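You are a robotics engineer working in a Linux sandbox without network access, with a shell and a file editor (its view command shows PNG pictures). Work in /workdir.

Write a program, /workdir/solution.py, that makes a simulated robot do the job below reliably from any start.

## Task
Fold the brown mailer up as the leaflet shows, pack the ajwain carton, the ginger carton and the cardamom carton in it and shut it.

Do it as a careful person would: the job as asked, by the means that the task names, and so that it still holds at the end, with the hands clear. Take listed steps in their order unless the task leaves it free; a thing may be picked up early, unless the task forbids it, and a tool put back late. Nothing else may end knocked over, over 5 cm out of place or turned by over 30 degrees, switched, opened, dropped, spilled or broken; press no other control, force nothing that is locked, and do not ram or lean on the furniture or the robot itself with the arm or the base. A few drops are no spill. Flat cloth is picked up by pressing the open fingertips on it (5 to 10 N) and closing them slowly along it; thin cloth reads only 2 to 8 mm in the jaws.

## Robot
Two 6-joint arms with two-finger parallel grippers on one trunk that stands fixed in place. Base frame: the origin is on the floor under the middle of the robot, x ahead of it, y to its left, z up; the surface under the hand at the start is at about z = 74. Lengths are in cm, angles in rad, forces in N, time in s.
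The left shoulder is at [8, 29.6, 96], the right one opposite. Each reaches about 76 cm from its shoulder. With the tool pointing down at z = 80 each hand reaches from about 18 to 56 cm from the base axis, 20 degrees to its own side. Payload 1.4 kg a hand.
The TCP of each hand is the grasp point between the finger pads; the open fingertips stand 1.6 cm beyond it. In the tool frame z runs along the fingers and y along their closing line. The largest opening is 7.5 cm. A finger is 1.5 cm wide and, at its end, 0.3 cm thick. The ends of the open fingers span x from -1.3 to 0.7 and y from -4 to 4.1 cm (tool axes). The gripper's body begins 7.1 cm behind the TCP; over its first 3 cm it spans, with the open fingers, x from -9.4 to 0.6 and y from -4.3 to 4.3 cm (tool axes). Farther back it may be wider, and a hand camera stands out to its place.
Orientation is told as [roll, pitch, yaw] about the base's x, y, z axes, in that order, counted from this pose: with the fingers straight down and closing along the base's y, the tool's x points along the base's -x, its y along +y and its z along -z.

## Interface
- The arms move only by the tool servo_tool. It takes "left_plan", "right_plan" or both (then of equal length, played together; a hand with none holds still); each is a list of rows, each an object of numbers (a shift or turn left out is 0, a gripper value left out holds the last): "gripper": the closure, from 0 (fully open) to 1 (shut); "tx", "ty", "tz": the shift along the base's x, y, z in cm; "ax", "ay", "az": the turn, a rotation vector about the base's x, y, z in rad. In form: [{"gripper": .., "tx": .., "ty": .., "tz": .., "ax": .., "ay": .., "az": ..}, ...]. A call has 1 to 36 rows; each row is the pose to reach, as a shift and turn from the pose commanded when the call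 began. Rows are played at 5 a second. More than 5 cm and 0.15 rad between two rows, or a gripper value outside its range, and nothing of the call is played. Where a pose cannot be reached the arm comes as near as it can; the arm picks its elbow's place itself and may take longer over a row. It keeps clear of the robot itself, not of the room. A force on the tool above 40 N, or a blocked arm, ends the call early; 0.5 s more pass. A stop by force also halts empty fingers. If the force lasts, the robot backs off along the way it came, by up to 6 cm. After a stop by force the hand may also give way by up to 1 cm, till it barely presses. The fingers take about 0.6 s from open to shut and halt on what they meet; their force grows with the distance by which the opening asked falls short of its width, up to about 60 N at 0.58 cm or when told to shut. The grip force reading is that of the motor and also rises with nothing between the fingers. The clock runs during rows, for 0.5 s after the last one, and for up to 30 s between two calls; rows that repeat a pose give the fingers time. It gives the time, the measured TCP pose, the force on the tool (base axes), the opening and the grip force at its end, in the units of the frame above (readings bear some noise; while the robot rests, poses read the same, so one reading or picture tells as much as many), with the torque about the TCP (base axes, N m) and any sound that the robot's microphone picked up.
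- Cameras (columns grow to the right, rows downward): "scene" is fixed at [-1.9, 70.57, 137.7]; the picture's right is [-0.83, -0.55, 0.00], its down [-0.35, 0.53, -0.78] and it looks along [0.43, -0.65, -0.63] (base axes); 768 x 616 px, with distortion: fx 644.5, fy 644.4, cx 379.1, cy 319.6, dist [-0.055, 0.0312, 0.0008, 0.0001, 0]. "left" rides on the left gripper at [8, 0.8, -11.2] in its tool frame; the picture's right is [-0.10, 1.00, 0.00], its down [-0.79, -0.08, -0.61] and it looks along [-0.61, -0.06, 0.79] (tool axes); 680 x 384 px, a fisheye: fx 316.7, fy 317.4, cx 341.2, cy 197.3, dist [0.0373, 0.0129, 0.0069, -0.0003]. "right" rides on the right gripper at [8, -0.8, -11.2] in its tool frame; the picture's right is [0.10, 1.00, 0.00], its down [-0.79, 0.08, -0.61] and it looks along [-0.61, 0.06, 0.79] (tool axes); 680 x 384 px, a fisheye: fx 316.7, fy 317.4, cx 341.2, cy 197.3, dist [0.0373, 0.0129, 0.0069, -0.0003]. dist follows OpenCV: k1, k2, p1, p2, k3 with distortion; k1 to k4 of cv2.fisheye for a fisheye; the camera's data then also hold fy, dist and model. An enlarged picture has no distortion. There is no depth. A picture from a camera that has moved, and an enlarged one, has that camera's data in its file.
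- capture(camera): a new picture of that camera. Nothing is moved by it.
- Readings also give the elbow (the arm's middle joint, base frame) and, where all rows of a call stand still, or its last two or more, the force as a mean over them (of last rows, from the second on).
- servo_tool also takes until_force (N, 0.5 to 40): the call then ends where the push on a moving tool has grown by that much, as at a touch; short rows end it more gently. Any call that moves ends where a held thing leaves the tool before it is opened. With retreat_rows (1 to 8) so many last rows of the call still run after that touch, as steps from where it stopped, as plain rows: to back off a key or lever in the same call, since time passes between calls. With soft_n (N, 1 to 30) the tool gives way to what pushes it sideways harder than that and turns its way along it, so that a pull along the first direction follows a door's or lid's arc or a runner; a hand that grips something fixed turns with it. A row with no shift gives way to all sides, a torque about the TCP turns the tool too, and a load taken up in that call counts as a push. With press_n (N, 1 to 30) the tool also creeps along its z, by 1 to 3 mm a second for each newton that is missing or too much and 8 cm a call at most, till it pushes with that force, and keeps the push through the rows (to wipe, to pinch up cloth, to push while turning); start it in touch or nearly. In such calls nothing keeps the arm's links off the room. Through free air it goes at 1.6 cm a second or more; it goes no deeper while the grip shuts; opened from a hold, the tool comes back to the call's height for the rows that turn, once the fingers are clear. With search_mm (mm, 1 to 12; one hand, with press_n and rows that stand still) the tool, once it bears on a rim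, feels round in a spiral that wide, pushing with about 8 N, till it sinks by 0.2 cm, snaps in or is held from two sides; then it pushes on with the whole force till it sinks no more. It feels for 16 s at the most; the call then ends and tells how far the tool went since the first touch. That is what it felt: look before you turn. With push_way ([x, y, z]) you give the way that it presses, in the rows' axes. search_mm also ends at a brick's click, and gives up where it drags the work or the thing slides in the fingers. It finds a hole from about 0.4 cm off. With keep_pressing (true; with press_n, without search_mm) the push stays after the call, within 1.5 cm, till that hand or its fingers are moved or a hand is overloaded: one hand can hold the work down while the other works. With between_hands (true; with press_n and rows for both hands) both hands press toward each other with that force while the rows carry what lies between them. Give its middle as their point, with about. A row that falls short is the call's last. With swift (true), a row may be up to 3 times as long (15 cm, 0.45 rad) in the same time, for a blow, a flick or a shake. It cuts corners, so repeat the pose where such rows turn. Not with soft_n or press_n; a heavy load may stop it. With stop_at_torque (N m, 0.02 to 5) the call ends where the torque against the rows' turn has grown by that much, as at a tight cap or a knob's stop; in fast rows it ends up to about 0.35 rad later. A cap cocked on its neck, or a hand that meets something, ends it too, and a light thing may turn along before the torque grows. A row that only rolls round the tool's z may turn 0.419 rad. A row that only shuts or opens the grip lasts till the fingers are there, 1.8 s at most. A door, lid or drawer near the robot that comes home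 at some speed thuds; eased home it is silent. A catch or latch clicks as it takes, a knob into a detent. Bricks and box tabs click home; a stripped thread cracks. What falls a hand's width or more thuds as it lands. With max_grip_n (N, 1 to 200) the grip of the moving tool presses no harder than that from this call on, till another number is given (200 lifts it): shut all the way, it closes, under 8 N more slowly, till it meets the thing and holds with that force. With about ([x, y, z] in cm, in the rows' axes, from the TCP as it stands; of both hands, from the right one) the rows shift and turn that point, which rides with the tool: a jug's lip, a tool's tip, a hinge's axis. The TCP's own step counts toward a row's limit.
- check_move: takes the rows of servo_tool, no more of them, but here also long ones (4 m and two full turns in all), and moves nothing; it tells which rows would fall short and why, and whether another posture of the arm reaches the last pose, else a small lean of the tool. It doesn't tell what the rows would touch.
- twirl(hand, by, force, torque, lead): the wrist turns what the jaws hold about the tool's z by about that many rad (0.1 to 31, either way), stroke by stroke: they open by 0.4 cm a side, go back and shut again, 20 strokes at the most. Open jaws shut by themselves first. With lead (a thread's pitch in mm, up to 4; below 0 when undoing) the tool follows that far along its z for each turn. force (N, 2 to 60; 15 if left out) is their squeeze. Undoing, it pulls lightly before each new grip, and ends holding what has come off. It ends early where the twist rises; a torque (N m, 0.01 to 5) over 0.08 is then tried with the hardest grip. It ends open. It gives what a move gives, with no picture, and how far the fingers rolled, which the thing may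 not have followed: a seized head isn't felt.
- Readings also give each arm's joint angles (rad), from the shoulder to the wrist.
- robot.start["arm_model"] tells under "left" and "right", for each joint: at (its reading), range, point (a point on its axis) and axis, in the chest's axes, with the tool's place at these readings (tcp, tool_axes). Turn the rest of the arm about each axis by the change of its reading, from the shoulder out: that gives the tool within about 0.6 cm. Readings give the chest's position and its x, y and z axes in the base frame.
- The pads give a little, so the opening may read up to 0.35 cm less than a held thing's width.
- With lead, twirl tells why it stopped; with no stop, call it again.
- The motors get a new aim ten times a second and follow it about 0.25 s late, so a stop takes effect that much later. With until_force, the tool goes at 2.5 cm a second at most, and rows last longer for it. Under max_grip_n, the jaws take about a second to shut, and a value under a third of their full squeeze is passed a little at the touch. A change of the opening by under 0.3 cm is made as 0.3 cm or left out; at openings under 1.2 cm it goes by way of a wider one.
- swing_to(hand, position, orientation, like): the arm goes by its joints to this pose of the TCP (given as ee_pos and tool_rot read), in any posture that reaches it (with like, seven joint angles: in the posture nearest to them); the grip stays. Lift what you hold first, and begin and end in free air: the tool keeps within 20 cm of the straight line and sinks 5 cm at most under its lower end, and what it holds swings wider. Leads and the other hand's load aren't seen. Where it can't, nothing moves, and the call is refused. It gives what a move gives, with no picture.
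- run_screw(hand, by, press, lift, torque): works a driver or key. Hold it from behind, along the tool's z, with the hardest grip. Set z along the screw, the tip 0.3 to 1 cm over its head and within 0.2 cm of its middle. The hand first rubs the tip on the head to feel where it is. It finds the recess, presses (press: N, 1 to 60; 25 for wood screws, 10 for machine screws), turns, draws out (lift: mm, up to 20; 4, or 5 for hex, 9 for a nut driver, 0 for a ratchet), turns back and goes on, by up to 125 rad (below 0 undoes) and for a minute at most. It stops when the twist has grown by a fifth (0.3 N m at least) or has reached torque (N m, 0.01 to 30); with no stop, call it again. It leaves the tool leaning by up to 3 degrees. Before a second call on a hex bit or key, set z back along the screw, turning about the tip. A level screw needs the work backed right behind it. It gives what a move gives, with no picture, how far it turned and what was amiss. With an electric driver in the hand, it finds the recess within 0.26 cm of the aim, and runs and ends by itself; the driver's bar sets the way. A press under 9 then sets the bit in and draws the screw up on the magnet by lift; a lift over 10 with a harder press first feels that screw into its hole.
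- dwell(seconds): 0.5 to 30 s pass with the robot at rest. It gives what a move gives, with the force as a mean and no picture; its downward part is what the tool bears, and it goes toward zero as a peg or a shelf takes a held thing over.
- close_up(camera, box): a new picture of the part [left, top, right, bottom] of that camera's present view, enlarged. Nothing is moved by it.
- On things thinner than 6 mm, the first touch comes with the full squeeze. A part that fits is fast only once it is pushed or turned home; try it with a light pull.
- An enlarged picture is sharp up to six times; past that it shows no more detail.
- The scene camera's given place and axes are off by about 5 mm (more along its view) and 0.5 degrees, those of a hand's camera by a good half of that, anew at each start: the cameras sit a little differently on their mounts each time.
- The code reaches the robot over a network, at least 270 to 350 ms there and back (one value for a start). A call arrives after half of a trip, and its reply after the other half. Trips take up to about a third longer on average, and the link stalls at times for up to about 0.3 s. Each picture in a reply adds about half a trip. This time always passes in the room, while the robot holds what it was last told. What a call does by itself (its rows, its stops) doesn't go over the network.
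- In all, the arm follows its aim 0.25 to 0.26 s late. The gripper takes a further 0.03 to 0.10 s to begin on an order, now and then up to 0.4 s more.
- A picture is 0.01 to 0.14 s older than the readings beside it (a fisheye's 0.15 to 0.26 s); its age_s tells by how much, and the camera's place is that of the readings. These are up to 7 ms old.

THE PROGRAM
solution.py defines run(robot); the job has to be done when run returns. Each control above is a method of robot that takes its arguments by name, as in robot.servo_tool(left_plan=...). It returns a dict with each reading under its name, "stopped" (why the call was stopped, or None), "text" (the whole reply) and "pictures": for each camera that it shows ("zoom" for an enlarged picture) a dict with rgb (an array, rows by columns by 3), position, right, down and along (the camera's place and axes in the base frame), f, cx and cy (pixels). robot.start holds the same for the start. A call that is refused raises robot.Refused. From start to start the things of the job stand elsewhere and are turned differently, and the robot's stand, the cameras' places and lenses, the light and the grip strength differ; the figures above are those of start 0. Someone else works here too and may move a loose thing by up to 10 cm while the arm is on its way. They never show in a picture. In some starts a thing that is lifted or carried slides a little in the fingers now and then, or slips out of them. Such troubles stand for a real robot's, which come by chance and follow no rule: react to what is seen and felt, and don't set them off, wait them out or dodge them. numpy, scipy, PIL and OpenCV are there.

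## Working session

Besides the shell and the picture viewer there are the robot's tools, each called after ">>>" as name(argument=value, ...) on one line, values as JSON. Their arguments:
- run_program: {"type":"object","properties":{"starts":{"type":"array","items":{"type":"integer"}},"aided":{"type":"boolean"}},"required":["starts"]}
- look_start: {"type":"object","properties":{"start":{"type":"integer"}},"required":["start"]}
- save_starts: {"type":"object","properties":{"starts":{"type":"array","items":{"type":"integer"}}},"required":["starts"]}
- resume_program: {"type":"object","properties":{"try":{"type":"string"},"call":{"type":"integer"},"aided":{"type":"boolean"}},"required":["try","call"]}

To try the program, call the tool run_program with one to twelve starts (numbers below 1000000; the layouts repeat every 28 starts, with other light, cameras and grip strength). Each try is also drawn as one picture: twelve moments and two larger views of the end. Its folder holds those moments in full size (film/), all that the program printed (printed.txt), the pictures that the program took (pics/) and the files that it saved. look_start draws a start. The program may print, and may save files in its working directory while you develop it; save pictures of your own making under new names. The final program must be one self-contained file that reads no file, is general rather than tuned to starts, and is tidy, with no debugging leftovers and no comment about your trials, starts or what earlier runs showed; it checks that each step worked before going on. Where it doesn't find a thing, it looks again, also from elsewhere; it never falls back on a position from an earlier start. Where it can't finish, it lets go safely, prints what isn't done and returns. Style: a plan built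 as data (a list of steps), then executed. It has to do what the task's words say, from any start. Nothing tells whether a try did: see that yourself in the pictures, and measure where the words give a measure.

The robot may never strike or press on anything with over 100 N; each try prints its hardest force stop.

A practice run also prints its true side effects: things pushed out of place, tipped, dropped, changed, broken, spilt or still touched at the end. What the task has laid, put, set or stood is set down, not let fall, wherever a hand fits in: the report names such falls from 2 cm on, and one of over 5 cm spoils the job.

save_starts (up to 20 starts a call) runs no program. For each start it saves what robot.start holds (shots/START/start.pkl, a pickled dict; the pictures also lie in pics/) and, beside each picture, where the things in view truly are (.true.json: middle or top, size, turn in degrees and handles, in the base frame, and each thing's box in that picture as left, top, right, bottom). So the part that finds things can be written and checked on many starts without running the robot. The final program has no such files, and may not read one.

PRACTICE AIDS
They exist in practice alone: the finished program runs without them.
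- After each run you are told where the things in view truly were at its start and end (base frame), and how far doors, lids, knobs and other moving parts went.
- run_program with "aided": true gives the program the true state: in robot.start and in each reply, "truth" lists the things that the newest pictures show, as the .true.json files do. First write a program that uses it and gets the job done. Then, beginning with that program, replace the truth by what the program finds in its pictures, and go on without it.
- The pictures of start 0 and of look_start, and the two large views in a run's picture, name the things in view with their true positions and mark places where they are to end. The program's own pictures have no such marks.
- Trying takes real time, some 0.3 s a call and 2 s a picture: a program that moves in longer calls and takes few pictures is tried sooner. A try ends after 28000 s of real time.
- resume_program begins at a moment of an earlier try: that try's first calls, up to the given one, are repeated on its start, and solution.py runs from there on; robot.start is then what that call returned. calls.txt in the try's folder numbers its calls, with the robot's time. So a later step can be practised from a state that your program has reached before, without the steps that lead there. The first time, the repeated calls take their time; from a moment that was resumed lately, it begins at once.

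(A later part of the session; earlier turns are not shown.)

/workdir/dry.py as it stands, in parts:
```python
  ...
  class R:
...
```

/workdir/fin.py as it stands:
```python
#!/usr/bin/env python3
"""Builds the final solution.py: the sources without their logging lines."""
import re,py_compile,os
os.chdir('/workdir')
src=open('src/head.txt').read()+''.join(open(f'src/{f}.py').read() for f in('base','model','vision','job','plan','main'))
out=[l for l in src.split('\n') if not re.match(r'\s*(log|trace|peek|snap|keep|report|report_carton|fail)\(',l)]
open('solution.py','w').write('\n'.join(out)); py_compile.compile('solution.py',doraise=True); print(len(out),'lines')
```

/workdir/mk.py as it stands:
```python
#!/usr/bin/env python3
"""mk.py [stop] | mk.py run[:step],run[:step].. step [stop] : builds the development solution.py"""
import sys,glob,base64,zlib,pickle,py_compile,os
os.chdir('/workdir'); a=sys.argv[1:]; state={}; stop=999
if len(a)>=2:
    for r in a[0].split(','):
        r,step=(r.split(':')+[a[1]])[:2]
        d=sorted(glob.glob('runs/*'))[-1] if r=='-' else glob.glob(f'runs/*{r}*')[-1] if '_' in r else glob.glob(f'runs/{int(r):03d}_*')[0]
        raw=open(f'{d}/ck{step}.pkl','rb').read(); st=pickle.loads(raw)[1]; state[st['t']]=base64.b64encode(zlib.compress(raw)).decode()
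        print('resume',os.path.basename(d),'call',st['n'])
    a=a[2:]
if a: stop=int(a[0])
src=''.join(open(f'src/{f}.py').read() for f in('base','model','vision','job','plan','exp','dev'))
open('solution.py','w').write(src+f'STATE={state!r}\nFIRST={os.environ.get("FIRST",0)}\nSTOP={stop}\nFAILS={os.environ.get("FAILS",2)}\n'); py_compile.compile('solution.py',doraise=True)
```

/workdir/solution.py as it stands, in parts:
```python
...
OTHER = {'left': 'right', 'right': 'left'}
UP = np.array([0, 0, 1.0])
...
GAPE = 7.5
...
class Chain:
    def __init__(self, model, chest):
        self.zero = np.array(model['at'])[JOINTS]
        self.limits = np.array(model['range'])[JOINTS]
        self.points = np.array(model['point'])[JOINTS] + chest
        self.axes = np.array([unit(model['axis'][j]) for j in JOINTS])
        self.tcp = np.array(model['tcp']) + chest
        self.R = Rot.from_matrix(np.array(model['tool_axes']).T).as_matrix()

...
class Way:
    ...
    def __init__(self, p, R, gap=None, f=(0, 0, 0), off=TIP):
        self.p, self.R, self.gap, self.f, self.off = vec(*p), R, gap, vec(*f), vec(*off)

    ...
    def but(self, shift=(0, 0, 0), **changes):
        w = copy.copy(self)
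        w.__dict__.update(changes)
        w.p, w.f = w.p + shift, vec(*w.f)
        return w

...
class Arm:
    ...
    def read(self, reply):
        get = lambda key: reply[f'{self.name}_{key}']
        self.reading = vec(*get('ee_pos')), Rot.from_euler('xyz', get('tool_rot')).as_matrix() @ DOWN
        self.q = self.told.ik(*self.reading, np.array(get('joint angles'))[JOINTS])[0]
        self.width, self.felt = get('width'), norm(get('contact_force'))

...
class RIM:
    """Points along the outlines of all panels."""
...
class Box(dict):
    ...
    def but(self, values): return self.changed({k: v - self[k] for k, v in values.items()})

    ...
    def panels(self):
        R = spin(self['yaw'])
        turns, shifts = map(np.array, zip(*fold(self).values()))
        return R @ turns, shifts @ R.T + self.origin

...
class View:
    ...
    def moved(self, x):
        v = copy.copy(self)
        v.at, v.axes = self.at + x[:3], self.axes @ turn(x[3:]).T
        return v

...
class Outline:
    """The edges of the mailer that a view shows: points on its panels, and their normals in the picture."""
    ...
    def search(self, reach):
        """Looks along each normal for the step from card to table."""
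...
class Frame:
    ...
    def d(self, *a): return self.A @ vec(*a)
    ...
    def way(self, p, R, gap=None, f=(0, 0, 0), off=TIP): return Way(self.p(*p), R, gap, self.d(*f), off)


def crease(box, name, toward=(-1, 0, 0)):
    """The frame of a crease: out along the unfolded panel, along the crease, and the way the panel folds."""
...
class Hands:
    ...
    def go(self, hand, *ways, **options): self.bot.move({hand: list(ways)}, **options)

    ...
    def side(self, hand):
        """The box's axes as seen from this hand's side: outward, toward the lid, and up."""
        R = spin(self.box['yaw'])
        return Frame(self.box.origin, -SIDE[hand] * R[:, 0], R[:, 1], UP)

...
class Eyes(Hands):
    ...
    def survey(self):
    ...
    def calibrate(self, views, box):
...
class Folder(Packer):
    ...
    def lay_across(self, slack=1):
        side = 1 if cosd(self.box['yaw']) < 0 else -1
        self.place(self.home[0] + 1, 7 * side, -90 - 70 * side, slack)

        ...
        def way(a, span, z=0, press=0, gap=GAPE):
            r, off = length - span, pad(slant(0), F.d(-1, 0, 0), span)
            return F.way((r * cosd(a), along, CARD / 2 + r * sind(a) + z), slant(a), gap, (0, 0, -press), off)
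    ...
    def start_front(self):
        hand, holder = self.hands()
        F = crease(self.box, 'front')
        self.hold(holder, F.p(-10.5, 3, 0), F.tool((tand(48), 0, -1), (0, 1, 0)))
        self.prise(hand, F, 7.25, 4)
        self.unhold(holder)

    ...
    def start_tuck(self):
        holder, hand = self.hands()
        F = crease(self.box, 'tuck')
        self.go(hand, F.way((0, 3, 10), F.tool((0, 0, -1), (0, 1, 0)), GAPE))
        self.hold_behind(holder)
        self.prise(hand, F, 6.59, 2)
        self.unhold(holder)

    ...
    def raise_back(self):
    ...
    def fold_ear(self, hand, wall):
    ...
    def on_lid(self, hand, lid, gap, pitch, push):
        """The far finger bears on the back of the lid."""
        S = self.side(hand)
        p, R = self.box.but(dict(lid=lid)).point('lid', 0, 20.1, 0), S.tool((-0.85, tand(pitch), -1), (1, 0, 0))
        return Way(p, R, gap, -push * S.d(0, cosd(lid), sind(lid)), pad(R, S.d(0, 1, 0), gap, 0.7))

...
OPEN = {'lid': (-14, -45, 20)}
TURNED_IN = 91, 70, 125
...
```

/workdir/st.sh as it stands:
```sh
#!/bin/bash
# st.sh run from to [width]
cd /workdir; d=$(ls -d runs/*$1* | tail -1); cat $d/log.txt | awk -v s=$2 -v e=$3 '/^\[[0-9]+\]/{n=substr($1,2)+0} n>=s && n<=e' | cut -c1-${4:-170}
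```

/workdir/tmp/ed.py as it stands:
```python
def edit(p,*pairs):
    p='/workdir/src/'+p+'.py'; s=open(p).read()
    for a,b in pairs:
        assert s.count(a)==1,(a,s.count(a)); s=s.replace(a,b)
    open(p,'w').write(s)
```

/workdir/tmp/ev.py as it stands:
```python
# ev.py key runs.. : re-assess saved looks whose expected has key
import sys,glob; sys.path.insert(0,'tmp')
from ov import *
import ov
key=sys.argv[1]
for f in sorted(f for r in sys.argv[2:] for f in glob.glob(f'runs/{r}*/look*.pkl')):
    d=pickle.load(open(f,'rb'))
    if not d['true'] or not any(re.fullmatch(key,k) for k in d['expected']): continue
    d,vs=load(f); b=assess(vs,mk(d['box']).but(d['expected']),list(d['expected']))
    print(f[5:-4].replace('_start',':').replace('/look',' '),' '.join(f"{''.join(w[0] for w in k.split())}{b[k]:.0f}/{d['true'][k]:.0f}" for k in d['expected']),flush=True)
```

>>> resume_program(try="103_start63", call=583, aided=true)

```text
start 63: the program ran to its end; ended at 1525 s after 117 calls; force stops 0; side effects: none; picture: runs/105_start63/film.png
truly, at the start (base frame, cm): brown mailer middle [31.0, -8.3, 74.1], turned -69.0 degrees; ajwain carton middle [25.1, 23.6, 74.8], turned -93.0 degrees; brown mailer inside top [31.4, -8.1, 74.3], turned -69.0 degrees; ginger carton middle [47.1, 31.1, 74.8], turned -130.0 degrees; cardamom carton middle [24.6, -34.7, 74.8], turned -76.0 degrees; brown mailer right outer wall middle [35.9, -20.8, 74.1], turned to -0.0 degrees (shut 90.0, open 0.0); brown mailer left back ear middle [35.2, 6.3, 74.1], turned to 0.0 degrees (shut 90.0, open 0.0); brown mailer right wall top middle [37.4, -24.6, 74.1], turned to 0.0 degrees (shut 90.0, open 0.0); brown mailer left wall top middle [24.7,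 8.0, 74.1], turned to 0.0 degrees (shut 90.0, open 0.0); brown mailer left inner wall middle [23.2, 11.7, 74.1], turned to 0.0 degrees (shut 90.0, open 0.0); brown mailer left outer wall middle [26.1, 4.3, 74.1], turned to -0.0 degrees (shut 90.0, open 0.0); brown mailer right front ear middle [26.8, -22.8, 74.1], turned to -0.0 degrees (shut 90.0, open 0.0); brown mailer right back ear middle [43.9, -16.1, 74.1], turned to 0.0 degrees (shut 90.0, open 0.0); brown mailer right inner wall middle [38.8, -28.2, 74.1], turned to 0.0 degrees (shut 90.0, open 0.0); brown mailer left lid wing middle [44.0, 9.0, 74.1], turned to 0.0 degrees (shut 90.0, open 0.0); brown mailer front wall middle [22.4, -11.6, 74.1], turned to -0.0 degrees (shut 90.0, open 0.0)
truly, at the end (base frame, cm): brown mailer middle [38.6, -1.2, 74.1], turned -93.0 degrees; brown mailer right wall top middle [38.2, -10.7, 81.4], turned to 90.7 degrees (shut 90.0, open 0.0); brown mailer right outer wall middle [38.2, -11.0, 77.8], turned to 89.6 degrees (shut 90.0, open 0.0); brown mailer right front ear middle [35.0, -10.5, 77.7], turned to 89.5 degrees (shut 90.0, open 0.0); brown mailer left wall top middle [39.1, 8.4, 81.4], turned to 93.7 degrees (shut 90.0, open 0.0); brown mailer right inner wall middle [38.2, -10.3, 77.8], turned to 88.7 degrees (shut 90.0, open 0.0); brown mailer left front ear middle [35.9, 8.5, 77.7], turned to 89.5 degrees (shut 90.0, open 0.0); brown mailer left outer wall middle [39.1, 8.7, 77.8], turned to 89.6 degrees (shut 90.0, open 0.0); brown mailer left lid wing middle [39.3, 7.6, 78.5], turned to 89.2 degrees (shut 90.0, open 0.0); brown mailer left inner wall middle [39.1, 8.0, 77.8], turned to 85.7 degrees (shut 90.0, open 0.0); brown mailer lid middle [38.7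, -1.2, 81.2], turned to 91.5 degrees (shut 90.0, open 0.0); brown mailer front wall middle [33.0, -0.9, 77.8], turned to 89.4 degrees (shut 90.0, open 0.0); brown mailer tuck flap middle [33.3, -0.9, 77.7], turned to 88.2 degrees (shut 90.0, open 0.0); brown mailer back wall middle [44.2, -1.4, 77.8], turned to 90.9 degrees (shut 90.0, open 0.0)
truly, parts that move: brown mailer right outer wall turns from 90 (shut) to 0 (open) degrees: -0 at the start, -0 to 90.3 on the way, 89.6 at the end; brown mailer left back ear turns from 90 (shut) to 0 (open) degrees: 0 at the start, -70.5 to 151.1 on the way, 89.5 at the end; brown mailer right wall top turns from 90 (shut) to 0 (open) degrees: 0 at the start, -0.1 to 99.3 on the way, 90.7 at the end; brown mailer left wall top turns from 90 (shut) to 0 (open) degrees: 0 at the start, 0 to 99.3 on the way, 93.7 at the end; brown mailer left inner wall turns from 90 (shut) to 0 (open) degrees: 0 at the start, 0 to 107.5 on the way, 85.7 at the end; brown mailer left outer wall turns from 90 (shut) to 0 (open) degrees: -0 at the start, -0 to 90.3 on the way, 89.6 at the end; brown mailer right front ear turns from 90 (shut) to 0 (open) degrees: -0 at the start, -59.3 to 160.8 on the way, 89.5 at the end; brown mailer right back ear turns from 90 (shut) to 0 (open) degrees: 0 at the start, -70.5 to 153.4 on the way, 89.5 at the end
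```

```bash
cd /workdir && ./st.sh 105_start63 23 24 150; for s in 28 40 42; do grep -B3 -A3 'STOP' runs/104_start$s/log.txt | cut -c1-150; done
```

```text
[23] fold the left lid wing call 583 t=1234
  squeezed 0.26 M0.1,0.1 y1 |l -19.8,1.3,14.9 e-0.1,-0.2,-0.4 P0,-0,0 |r 4.0,-5.7,5.2 P0,-0,1
  creased 2.57 M1.9,-0.4 y-3 F=91 B=91 Lid=-0 lw=27 |l -5.1,6.0,13.7 e-0.8,0.9,-0.7 P2,-2,0 |r 5.2,-6.3,5.0 e1.2,-0.6,-0.3 P-3,1,-3
  look30 39.2,-1.5,-92 leak7.2 err -0.1,-0.2,-0.9 lbe:84/90 lw:31/27 rbe:85/90
TROUBLE the left wing stands at 31 degrees
  fail M-0.2,0.1 y1 Lid=-6 ajw(5.5,0.6,1.1,2) gin(-5.8,0.8,1.1,-4)
  look31 39.2,-1.4,-92 leak7.1 err -0.1,-0.2,-0.9 lbe:84/90 lw:32/27 rbe:85/90
  squeezed 0.24 M-0.1,-0.1 y-0 |l -19.7,0.2,14.1 e0.0,-0.1,-0.4 P-0,-0,1 |r 3.9,-5.8,5.2 P1,-0,1
  creased 2.53 Lid=-9 lw=154 |l -4.7,4.1,13.9 e-0.4,0.1,-0.3 P2,-0,-0 |r 3.9,-5.8,5.2 P1,-0,1
  look32 39.1,-1.6,-93 leak5.6 err -0.1,-0.2,-0.9 lbe:84/90 rbe:85/90
  end M-0.2,0.1 y1 B=90 Lid=-10 lw=88
[24] fold the right lid wing call 629 t=1350
  squeezed 0.26 M-0.2,0.1 y-0 |l -3.9,-5.7,5.3 P-0,-0,0 |r 19.7,0.7,14.5 e0.0,-0.3,-0.4 P-0,0,0
  creased 2.51 M-0.3,-0.1 y-0 Lid=-11 rw=153 |l -4.1,-5.8,5.2 P0,0,-1 |r 4.7,4.6,13.8 e0.4,0.1,-0.5 P-3,1,-1
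  look33 39.0,-1.3,-93 leak5.0 err 0,-0.1,0.1 lbe:84/90 rbe:85/90
  end M-0.1,0.0 y-0 rw=91
  holding right 23
  eased 0.0 3
  under M0,-0.1 y0 |l -2.1,29.5,0.5 P-0,-3,-2
STOP stopped in row 9 (left hand): the force on the tool passed its limit at 40 N (the readings are from after the stop); the commanded
  short 8.4 push 12 felt 18 F11.8 B140.9
  short 7.0 push 14 felt 19 F11.8 B142.9
  short 5.8 push 16 felt 21 F11.8 B144.4
  holding right 25
  up lbe=90 lo=90 lt=13 li=12 |l -7.9,2.9,13.6 P2,0,-1 |r 4.1,-1.2,0.4 e-0.1,-0.5,0.0 P0,0,-23
  rolled lfe=90 lt=99 li=61 |l -7.6,3.8,3.8 e0,1.0,1.2 P1,1,-4
STOP stopped in row 2 (right hand): the force on the tool passed its limit at 40 N (the readings are from after the stop); the commande
  pressed 16 o89.9 t69.4 i109.4 F90.1 B86.0 20 10
  pressed 20 o90.0 t79.1 i101.3 F90.0 B86.0 24 10
   TEXT heard: click, click
  holding left 25
  up M0.1,0.1 y-0 Lid=-14 rt=13 ri=12 |l -4.2,-0.9,0.5 P-0,-0,-22 |r 7.8,2.8,13.7 P-1,-0,-0
  rolled M0,0.1 y-0 rfe=90 ro=90 rt=99 ri=60 |r 7.5,3.8,3.7 e-0.1,1.0,1.2 P-1,1,-4
STOP stopped in row 8 (right hand): the force on the tool passed its limit at 56 N (the readings are from after the stop); the commande
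  pressed 16 o89.9 t69.5 i108.9 F87.7 B88.1 9 13
  pressed 20 o90.1 t72.9 i107.3 F87.6 B88.1 10 25
   TEXT heard: click, click
```

```bash
cd /workdir && grep -n -B4 -A3 -i 'stop' runs/104_start42/calls.txt | cut -c1-220 | head -30; grep -h 'STOP' runs/10[0-5]_*/log.txt | grep -o 'limit at [0-9]* N' | sort | uniq -c
```

```text
      1 limit at 129 N
      1 limit at 322 N
     21 limit at 40 N
      1 limit at 56 N
      1 limit at 58 N
      1 limit at 60 N
```

```bash
cd /workdir && head -3 runs/104_start42/calls.txt | cut -c1-200; ./st.sh 104_start42 18 18 140; awk '$1+0>=388 && $1+0<=410' runs/104_start42/calls.txt | cut -c1-160; grep -B2 -A2 -E 'limit at (58|60) N' runs/10[0-5]_*/log.txt | cut -c1-190
```

```text
1 2.1 s servo_tool
2 2.5 s capture
3 3.1 s capture
[18] roll and lock the right side call 373 t=832
  holding left 25
  up M0.1,0.1 y-0 Lid=-14 rt=13 ri=12 |l -4.2,-0.9,0.5 P-0,-0,-22 |r 7.8,2.8,13.7 P-1,-0,-0
  rolled M0,0.1 y-0 rfe=90 ro=90 rt=99 ri=60 |r 7.5,3.8,3.7 e-0.1,1.0,1.2 P-1,1,-4
STOP stopped in row 8 (right hand): the force on the tool passed its limit at 56 N (the readings are from after the stop); the commande
  pressed 16 o89.9 t69.5 i108.9 F87.7 B88.1 9 13
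  pressed 20 o90.1 t72.9 i107.3 F87.6 B88.1 10 25
   TEXT heard: click, click
  pressed 20 o89.6 t92.2 i88.0 F89.2 B88.1 11 24
  home o90.3 t92.2 i88.0 F89.2 B88.1
  look19 40.8,0.2,-91 leak0.1 err 0.0,0.2,0.5
  end M0.2,0 y-0 F=89 B=89 Lid=-16 rbe=90 rt=91 ri=88
388 865.2 s servo_tool
389 867.7 s servo_tool
390 869.4 s servo_tool
391 871.8 s servo_tool
392 873.5 s servo_tool
393 875.9 s servo_tool
394 877.6 s servo_tool
395 880.1 s servo_tool
396 881.8 s servo_tool
397 884.1 s servo_tool
398 885.2 s swing_to
399 886.3 s swing_to
400 887.8 s servo_tool
401 890.2 s servo_tool
402 894.3 s servo_tool
403 898.8 s servo_tool
404 900.6 s servo_tool
405 903.5 s servo_tool
406 905.7 s servo_tool
407 907.9 s servo_tool
408 909.4 s servo_tool
409 913.3 s servo_tool
410 913.7 s capture
runs/101_start41/log.txt-  fail M0.4,-0.2 y1 F=86 lfe=-11 rfe=-11
runs/101_start41/log.txt-  look12 40.8,6.5,194 leak0.1 err 0.4,-0.1,-0.9 F:116/86 lfe:-23/-11 rfe:-21/-11
runs/101_start41/log.txt:STOP stopped in row 25 (right hand): the force on the tool passed its limit at 58 N (the readings are from after the stop); the command
runs/101_start41/log.txt-STOP stopped in row 1 (right hand): the force on the tool passed its limit at 40 N (the readings are from after the stop); the commande
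runs/101_start41/log.txt-STOP stopped in row 5 (right hand): the force on the tool passed its limit at 40 N (the readings are from after the stop); the commande
--
runs/102_start41/log.txt-  eased 0.0 6
runs/102_start41/log.txt-  eased 0.0 4
runs/102_start41/log.txt:STOP stopped in row 2 (right hand): the force on the tool passed its limit at 60 N (the readings are from after the stop); the commande
runs/102_start41/log.txt-  eased 0.0 4
runs/102_start41/log.txt-STOP stopped in row 2 (right hand): the force on the tool passed its limit at 40 N (the readings are from after the stop); the commande
```

```bash
cd /workdir && python3 - <<'E'
import sys,re; sys.path.insert(0,'tmp')
from ed import edit
edit('model',
("""CARD = 0.3
def both(half): return half + [(-u, v) for u, v in half[::-1]]
def blank():""","""CARD = 0.3


def both(half): return half + [(-u, v) for u, v in half[::-1]]


def blank():"""),
("""    return P
PANELS = blank()

def fold""","""    return P


PANELS = blank()
NAMES = list(PANELS)


def fold"""),
("""    return T

def inside(poly, pts):
    poly = np.asarray(poly); a, b = poly[:, None], np.roll(poly, -1, 0)[:, None]
    x, y = pts[:, 0], pts[:, 1]
""","""    return T


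def inside(poly, points):
    a, b = np.asarray(poly)[:, None], np.roll(poly, -1, 0)[:, None]
    x, y = points.T
"""),
("""== 1

def rim""","""== 1


def rim"""),
("""    poly = np.asarray(poly, float); nxt = np.roll(poly, -1, 0)
""","""    poly, nxt = np.asarray(poly, float), np.roll(poly, -1, 0)
"""),
("""range(n)]; N += [(way * d[1], -way * d[0])] * n
    return np.array(P), np.array(N)


NAMES = list(PANELS)
""","""range(n)]
        N += [(way * d[1], -way * d[0])] * n
    return np.array(P), np.array(N)
"""))
edit('vision',
("""    def __init__(self, view, box):
        T = box.panels()
""","""    def __init__(self, view, shift, box):
        self.view, view, T = view, view.moved(shift), box.panels()
"""),
("        self.view, self.panel, self.local = view, RIM.panel[keep], local[keep]\n","        self.panel, self.local = RIM.panel[keep], local[keep]\n"),
("self.view_0.moved","self.view.moved"),
("""        edges = [Outline(v.moved(s), now) for v, s in zip(views, shifts)]
        for e, v in zip(edges, views):
            e.view_0 = v
            e.search(reach)
""","""        edges = [Outline(v, s, now) for v, s in zip(views, shifts)]
        for e in edges: e.search(reach)
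"""),
("max_nfev=8, diff_step=None)","max_nfev=8)"),
("xy = np.atleast_3d(pixels).astype('f4') if pixels.ndim == 3 else pixels[None].astype('f4')","xy = np.array(pixels, 'f4', ndmin=3)"),
("def solid(mask): return cv2.morphologyEx(mask.view('u1'), cv2.MORPH_OPEN, np.ones((3, 3))).view(bool)",
 "def solid(mask):\n    \"\"\"The mask without its specks.\"\"\"\n    return cv2.morphologyEx(mask.view('u1'), cv2.MORPH_OPEN, np.ones((3, 3))).view(bool)"),
("        keep = shown & (gap > 2.0)","        seen = shown & (gap > 2.0)"),
("RIM.panel[keep], local[keep]","RIM.panel[seen], local[seen]"),
("at[keep], (normal * sign)[keep], np.isinf(gap[keep])","at[seen], (normal * sign)[seen], np.isinf(gap[seen])"),
)
edit('job',
("and self.inside(pose): raise","and self.in_box(pose): raise"),
("def inside(self, pose)","def in_box(self, pose)"),
("and self.inside(pose) for","and self.in_box(pose) for"),
("    def start_front(self):\n","    def start_front(self):\n        \"\"\"Bends the front wall up a little, so that a finger can get under it.\"\"\"\n"),
("    def start_tuck(self):\n","    def start_tuck(self):\n        \"\"\"Bends the tuck flap up a little, so that a finger can get under it and the lid.\"\"\"\n"),
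("    def raise_back(self):\n","    def raise_back(self):\n        \"\"\"A finger lifts the lid by its far edge, moves down to the back wall, and creases that.\"\"\"\n"),
("    def fold_ear(self, hand, wall):\n","    def fold_ear(self, hand, wall):\n        \"\"\"A finger sweeps the ear round its crease, well into the box, and lets it spring back square.\"\"\"\n"),
("    def lay_across(self, slack=1):\n","    def lay_across(self, slack=1):\n        \"\"\"Turns the blank so that one hand has its front wall, and the other its lid.\"\"\"\n"),
("    def calibrate(self, views, box):\n","    def calibrate(self, views, box):\n        \"\"\"Fits each arm's kinematics and camera mount, and the blank's pose, so that all views of the blank agree.\"\"\"\n"),
("    def survey(self):\n","    def survey(self):\n        \"\"\"Finds the blank, and shows it to both hand cameras from many sides.\"\"\"\n"),
)
edit('plan',("('cardamom', -0.2)),","('cardamom', -0.2), OPEN),"))
E
./fin.py && python3 - <<'E'
import ast,re,collections
src=open('/workdir/solution.py').read(); t=ast.parse(src)
words=collections.Counter(re.findall(r'[A-Za-z_]\w*',src))
for n in ast.walk(t):
    if isinstance(n,(ast.FunctionDef,ast.ClassDef)) and words[n.name]<2 and not n.name.startswith('__'): print('unused',n.name)
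    if isinstance(n,ast.FunctionDef):
        st={x.id for x in ast.walk(n) if isinstance(x,ast.Name) and isinstance(x.ctx,ast.Store)}|{a.arg for a in n.args.args}
        ld={x.id for x in ast.walk(n) if isinstance(x,ast.Name) and isinstance(x.ctx,ast.Load)}
        if st-ld-{'_','self'}: print(n.name,st-ld)
for n in t.body:
    if isinstance(n,ast.Assign):
        for x in ast.walk(n.targets[0]):
            if isinstance(x,ast.Name) and words[x.id]<2: print('unused',x.id)
import builtins
allst={x.id for x in ast.walk(t) if isinstance(x,ast.Name) and isinstance(x.ctx,ast.Store)}|{x.arg for x in ast.walk(t) if isinstance(x,ast.arg)}|{x.name for x in ast.walk(t) if isinstance(x,(ast.FunctionDef,ast.ClassDef,ast.ExceptHandler))}|{(x.asname or x.name) for x in ast.walk(t) if isinstance(x,ast.alias)}
print('undefined',{x.id for x in ast.walk(t) if isinstance(x,ast.Name)}-allst-set(dir(builtins)))
print(max(map(len,src.split('\n'))),sum(len(l)>140 for l in src.split('\n')))
E
grep -nE 'truth|log\(|trace|open\(|pickle' solution.py; tail -62 solution.py
```

```text
1514 lines
unused run
draw_in {'arm'}
fold_wing {'S'}
undefined set()
156 12
446:    r, g, b = np.moveaxis(np.log(rgb + 4.0), -1, 0)
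636:        pale = np.log(near.min(2) + 8)
    arguments: tuple = ()
    creases: dict = None         # how the creases should stand after it: {name: (expected, least, most)}
    before: Callable = None      # puts the mailer back if it has left its place


def across(*step): return Step(*step, before=Folder.keep_across)
def at_home(*step): return Step(*step, before=Folder.keep_home)
def raised(wall): return {wall: (88, 68, 108), **{f'{hand} {wall} ear': (-25, -80, 30) for hand in HANDS}}


OPEN = {'lid': (-14, -45, 20)}
TURNED_IN = 91, 70, 125
PLAN = [
    Step('find the blank', Folder.survey),
    *[Step(f'set the {name} carton aside', Folder.set_aside, (name,), {}) for name in CARTONS],
    Step('lay the blank across the table', Folder.lay_across),
    across('lift the edge of the front wall', Folder.start_front, (), {'front': (13, 6, 40)}),
    across('lift the edge of the tuck flap', Folder.start_tuck, (), {'tuck': (13, 6, 40)}),
    across('raise the back wall', Folder.raise_back, (), raised('back')),
    Step('raise the front wall', Folder.raise_front, (), raised('front')),
    Step('turn the box to face the robot', Folder.turn_to_face, (), {}),
    *[at_home(f'fold in the {hand} {wall} ear', Folder.fold_ear, (hand, wall), {f'{hand} {wall} ear': (88, 62, 125)})
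      for hand in HANDS for wall in ('front', 'back')],
    *[at_home(f'lift the edge of the {hand} side', Folder.start_side, (hand,), {f'{hand} outer': (16, 8, 70)}) for hand in HANDS],
    at_home('set the back wall upright', Folder.true_up, ('right',), {'back': (88, 75, 105)}),
    *[at_home(f'roll and lock the {hand} side', Folder.fold_side, (hand,), {f'{hand} outer': (90, 80, 100)}) for hand in HANDS],
    at_home('pack the ajwain carton', Folder.pack, ('ajwain', 3.6)),
    at_home('pack the ginger carton', Folder.pack, ('ginger', -3.6)),
    at_home('make room for the third carton', Folder.make_room),
    at_home('pack the cardamom carton', Folder.pack, ('cardamom', -0.2), OPEN),
    *[at_home(f'fold the {hand} lid wing', Folder.fold_wing, (hand,), {**OPEN, f'{hand} wing': TURNED_IN}) for hand in HANDS],
    at_home('fold the tuck flap', Folder.fold_tuck, ('right',), {**OPEN, 'tuck': (53, 35, 125)}),
    at_home('shut the lid', Folder.close_lid, ('right',), {'lid': (90, 80, 100), **dict.fromkeys(('tuck', 'left wing', 'right wing'), TURNED_IN)}),
]


def carry_out(job, step, tries=4):
    """Does a step and looks at what came of it; if it did not work, backs off, looks, and tries again."""
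    creases = step.creases or {}
    for attempt in range(tries):
        try:
            if attempt and step.move is not Folder.survey: job.look({name: job.box[name] for name in creases})
            if step.before: step.before(job)
            step.move(job, *step.arguments)
            if step.creases is not None: job.look({name: limits[0] for name, limits in creases.items()})
            off = [name for name, (_, least, most) in creases.items() if not least < job.box[name] < most]
            if not off: return
            raise Trouble(f'the {off[0]} stands at {job.box[off[0]]:.0f} degrees')
        except Trouble as why:
            job.withdraw()
            if attempt == tries - 1: raise


def run(robot):
    job = Folder(robot)
    for i, step in enumerate(PLAN):
        try:
            carry_out(job, step)
        except Trouble as why:
            print(f'Stopped, because {why}. Not done:', '; '.join(left.words for left in PLAN[i:]))
            return
    print('The mailer is folded, packed and shut.')
```

```bash
cd /workdir && python3 - <<'E'
import sys,re; sys.path.insert(0,'tmp')
from ed import edit
edit('job',
("""        pose, arm = self.cartons[name], self.arm[hand]
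        top""","""        pose = self.cartons[name]
        top"""),
("S, F, holder = self.side(hand), crease(self.box, f'{hand} wing', UP), OTHER[hand]","F, holder = crease(self.box, f'{hand} wing', UP), OTHER[hand]"))
E
./fin.py; awk 'length>140{print NR": "$0}' solution.py
```

```text
1514 lines
312:                 ('wing', 'lid', 8.72, [(8.72, 13.15), (10.5, 13.5), (12.2, 14.4), (13.8, 15.85), (15.2, 17.85), (15.2, 20.9), (8.72, 23.2)])):
594:     shapes = [(a, 2, 2) for a in range(0, 70, 5)] + [(a, *curl) for a in range(20, 75, 5) for curl in ((24, 2), (45, 5), (45, 66))] + [(90, 70, 110)]
602:     free = [name for name in NAMES[1:] if name in changed or box[name] and name not in fixed and not name.endswith(('top', 'inner', 'lid', 'tuck'))]
826:         rounds = [{h: self.perch(h) for h in HANDS}] * ('lid' in expected) + [{h: self.post(h, 11 if wall == 'front' else -10)} for h, wall in ears]
878:                 ways = (Way(vec(*pose[:2], TABLE + z) + unit(R[:, 0] * (1, 1, 0)) * back, R, GAPE) for back, z in ((7, 7), (2, 9), (15, 10), (24, 12)))
969:             ends = (Way((*spot, TABLE + 4), spin(a - self.lying(way)[2]) @ way.R, 0) for spot in spots for a in (180, 135, 225, 90, 270, 45, -45, 0))
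1101:         return [self.eased(hand, F.way(p, F.tool((0, -tand(lean), -1), (0, 1, 0)))) for *p, lean in ((-27, 17, 20, 0), (-5, 17, 20, 0), (-5.5, 4, 13, 12))]
1310:         knots = ((115, 5.9, 50, 1), (140, 5.7, 28, 6.5), (165, 5.5, 15, 7.5), (190, 5.5, 10, 7.2), (215, 5.5, 5, 5.6), (238, 5.6, 0, 4), (255, 5.7, 0, 2.6))
1316:             ways = self.arc(F, -2.8, ((outer - 25, 6, 0, 0), (outer + 10, 6, 2, 0), (90, 6, 2, 0)), lambda a: R(np.interp(a, (30, 90), (62, 24))), GAPE)
1423:         for least, back, *knot in ((0, 0, 62, 5.4, GAPE, 1), (8, 5, 85, 5.2, GAPE, 2.5), (12, 10, 105, 5, 6.5, 3.5), (18, 12, 120, 4.7, 5, 3)):
1430:         self.go(hand, *[self.on_lid(hand, *knot).but(extra) for knot in ((69, 4.6, 18, 4), (72, 6, 8, 4), (76, GAPE, 5, 4))], step=1, hold=1)
1484:     at_home('shut the lid', Folder.close_lid, ('right',), {'lid': (90, 80, 100), **dict.fromkeys(('tuck', 'left wing', 'right wing'), TURNED_IN)}),
```

```bash
cd /workdir && python3 - <<'E'
import sys,re; sys.path.insert(0,'tmp')
from ed import edit
edit('model',("(13.8, 15.85), (15.2, 17.85)","(13.8, 15.85),\n                                       (15.2, 17.85)"))
edit('vision',
("    shapes = [(a, 2, 2) for a in range(0, 70, 5)] + [(a, *curl) for a in range(20, 75, 5) for curl in ((24, 2), (45, 5), (45, 66))] + [(90, 70, 110)]\n",
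 "    curled = [(a, *curl) for a in range(20, 75, 5) for curl in ((24, 2), (45, 5), (45, 66))]\n    shapes = [(a, 2, 2) for a in range(0, 70, 5)] + curled + [(90, 70, 110)]\n"),
("    free = [name for name in NAMES[1:] if name in changed or box[name]","    free = [name for name in NAMES[1:]\n            if name in changed or box[name]"))
edit('job',
(" * ('lid' in expected) + [{h: self.post"," * ('lid' in expected)\n        rounds += [{h: self.post"),
("* back, R, GAPE) for back, z in","* back, R, GAPE)\n                        for back, z in"),
("@ way.R, 0) for spot in spots","@ way.R, 0)\n                    for spot in spots"),
("(0, 1, 0)))) for *p, lean in","(0, 1, 0))))\n                for *p, lean in"),
("(190, 5.5, 10, 7.2), (215,","(190, 5.5, 10, 7.2),\n                 (215,"),
("(90, 6, 2, 0)), lambda a: R(","(90, 6, 2, 0)),\n                            lambda a: R("),
("(8, 5, 85, 5.2, GAPE, 2.5), (12,","(8, 5, 85, 5.2, GAPE, 2.5),\n                                   (12,"),
("        self.go(hand, *[self.on_lid(hand, *knot).but(extra) for knot in ((69, 4.6, 18, 4), (72, 6, 8, 4), (76, GAPE, 5, 4))], step=1, hold=1)\n",
 "        knots = (69, 4.6, 18, 4), (72, 6, 8, 4), (76, GAPE, 5, 4)\n        self.go(hand, *[self.on_lid(hand, *knot).but(extra) for knot in knots], step=1, hold=1)\n"))
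edit('plan',
("{'lid': (90, 80, 100), **dict.fromkeys(('tuck', 'left wing', 'right wing'), TURNED_IN)})","SHUT)"),
("TURNED_IN = 91, 70, 125\n","TURNED_IN = 91, 70, 125\nSHUT = {'lid': (90, 80, 100), 'tuck': TURNED_IN, 'left wing': TURNED_IN, 'right wing': TURNED_IN}\n"))
E
FAILS=7 ./mk.py && ./dry.py 15 | cut -c1-200; OMP_NUM_THREADS=1 python3 tmp/ev.py 'back' 104_start43 | head -3; ./fin.py; cp solution.py tmp/final_a.py
```

```text
15 last 26 898s car[ 54 -46]
104:43 08 b92/94 lbe-41/-41 rbe-27/-41
104:43 17 b88/88
104:43 18 b88/88
1526 lines
Traceback (most recent call last):
  File "/workdir/tmp/ev.py", line 10, in <module>
    print(f[5:-4].replace('_start',':').replace('/look',' '),' '.join(f"{''.join(w[0] for w in k.split())}{b[k]:.0f}/{d['true'][k]:.0f}" for k in d['expected']),flush=True)
    ~~~~~^^^^^^^^^^^^^^^^^^^^^^^^^^^^^^^^^^^^^^^^^^^^^^^^^^^^^^^^^^^^^^^^^^^^^^^^^^^^^^^^^^^^^^^^^^^^^^^^^^^^^^^^^^^^^^^^^^^^^^^^^^^^^^^^^^^^^^^^^^^^^^^^^^^^^^^^^^^^^^^^^^^
BrokenPipeError: [Errno 32] Broken pipe
Exception ignored on flushing sys.stdout:
BrokenPipeError: [Errno 32] Broken pipe
```

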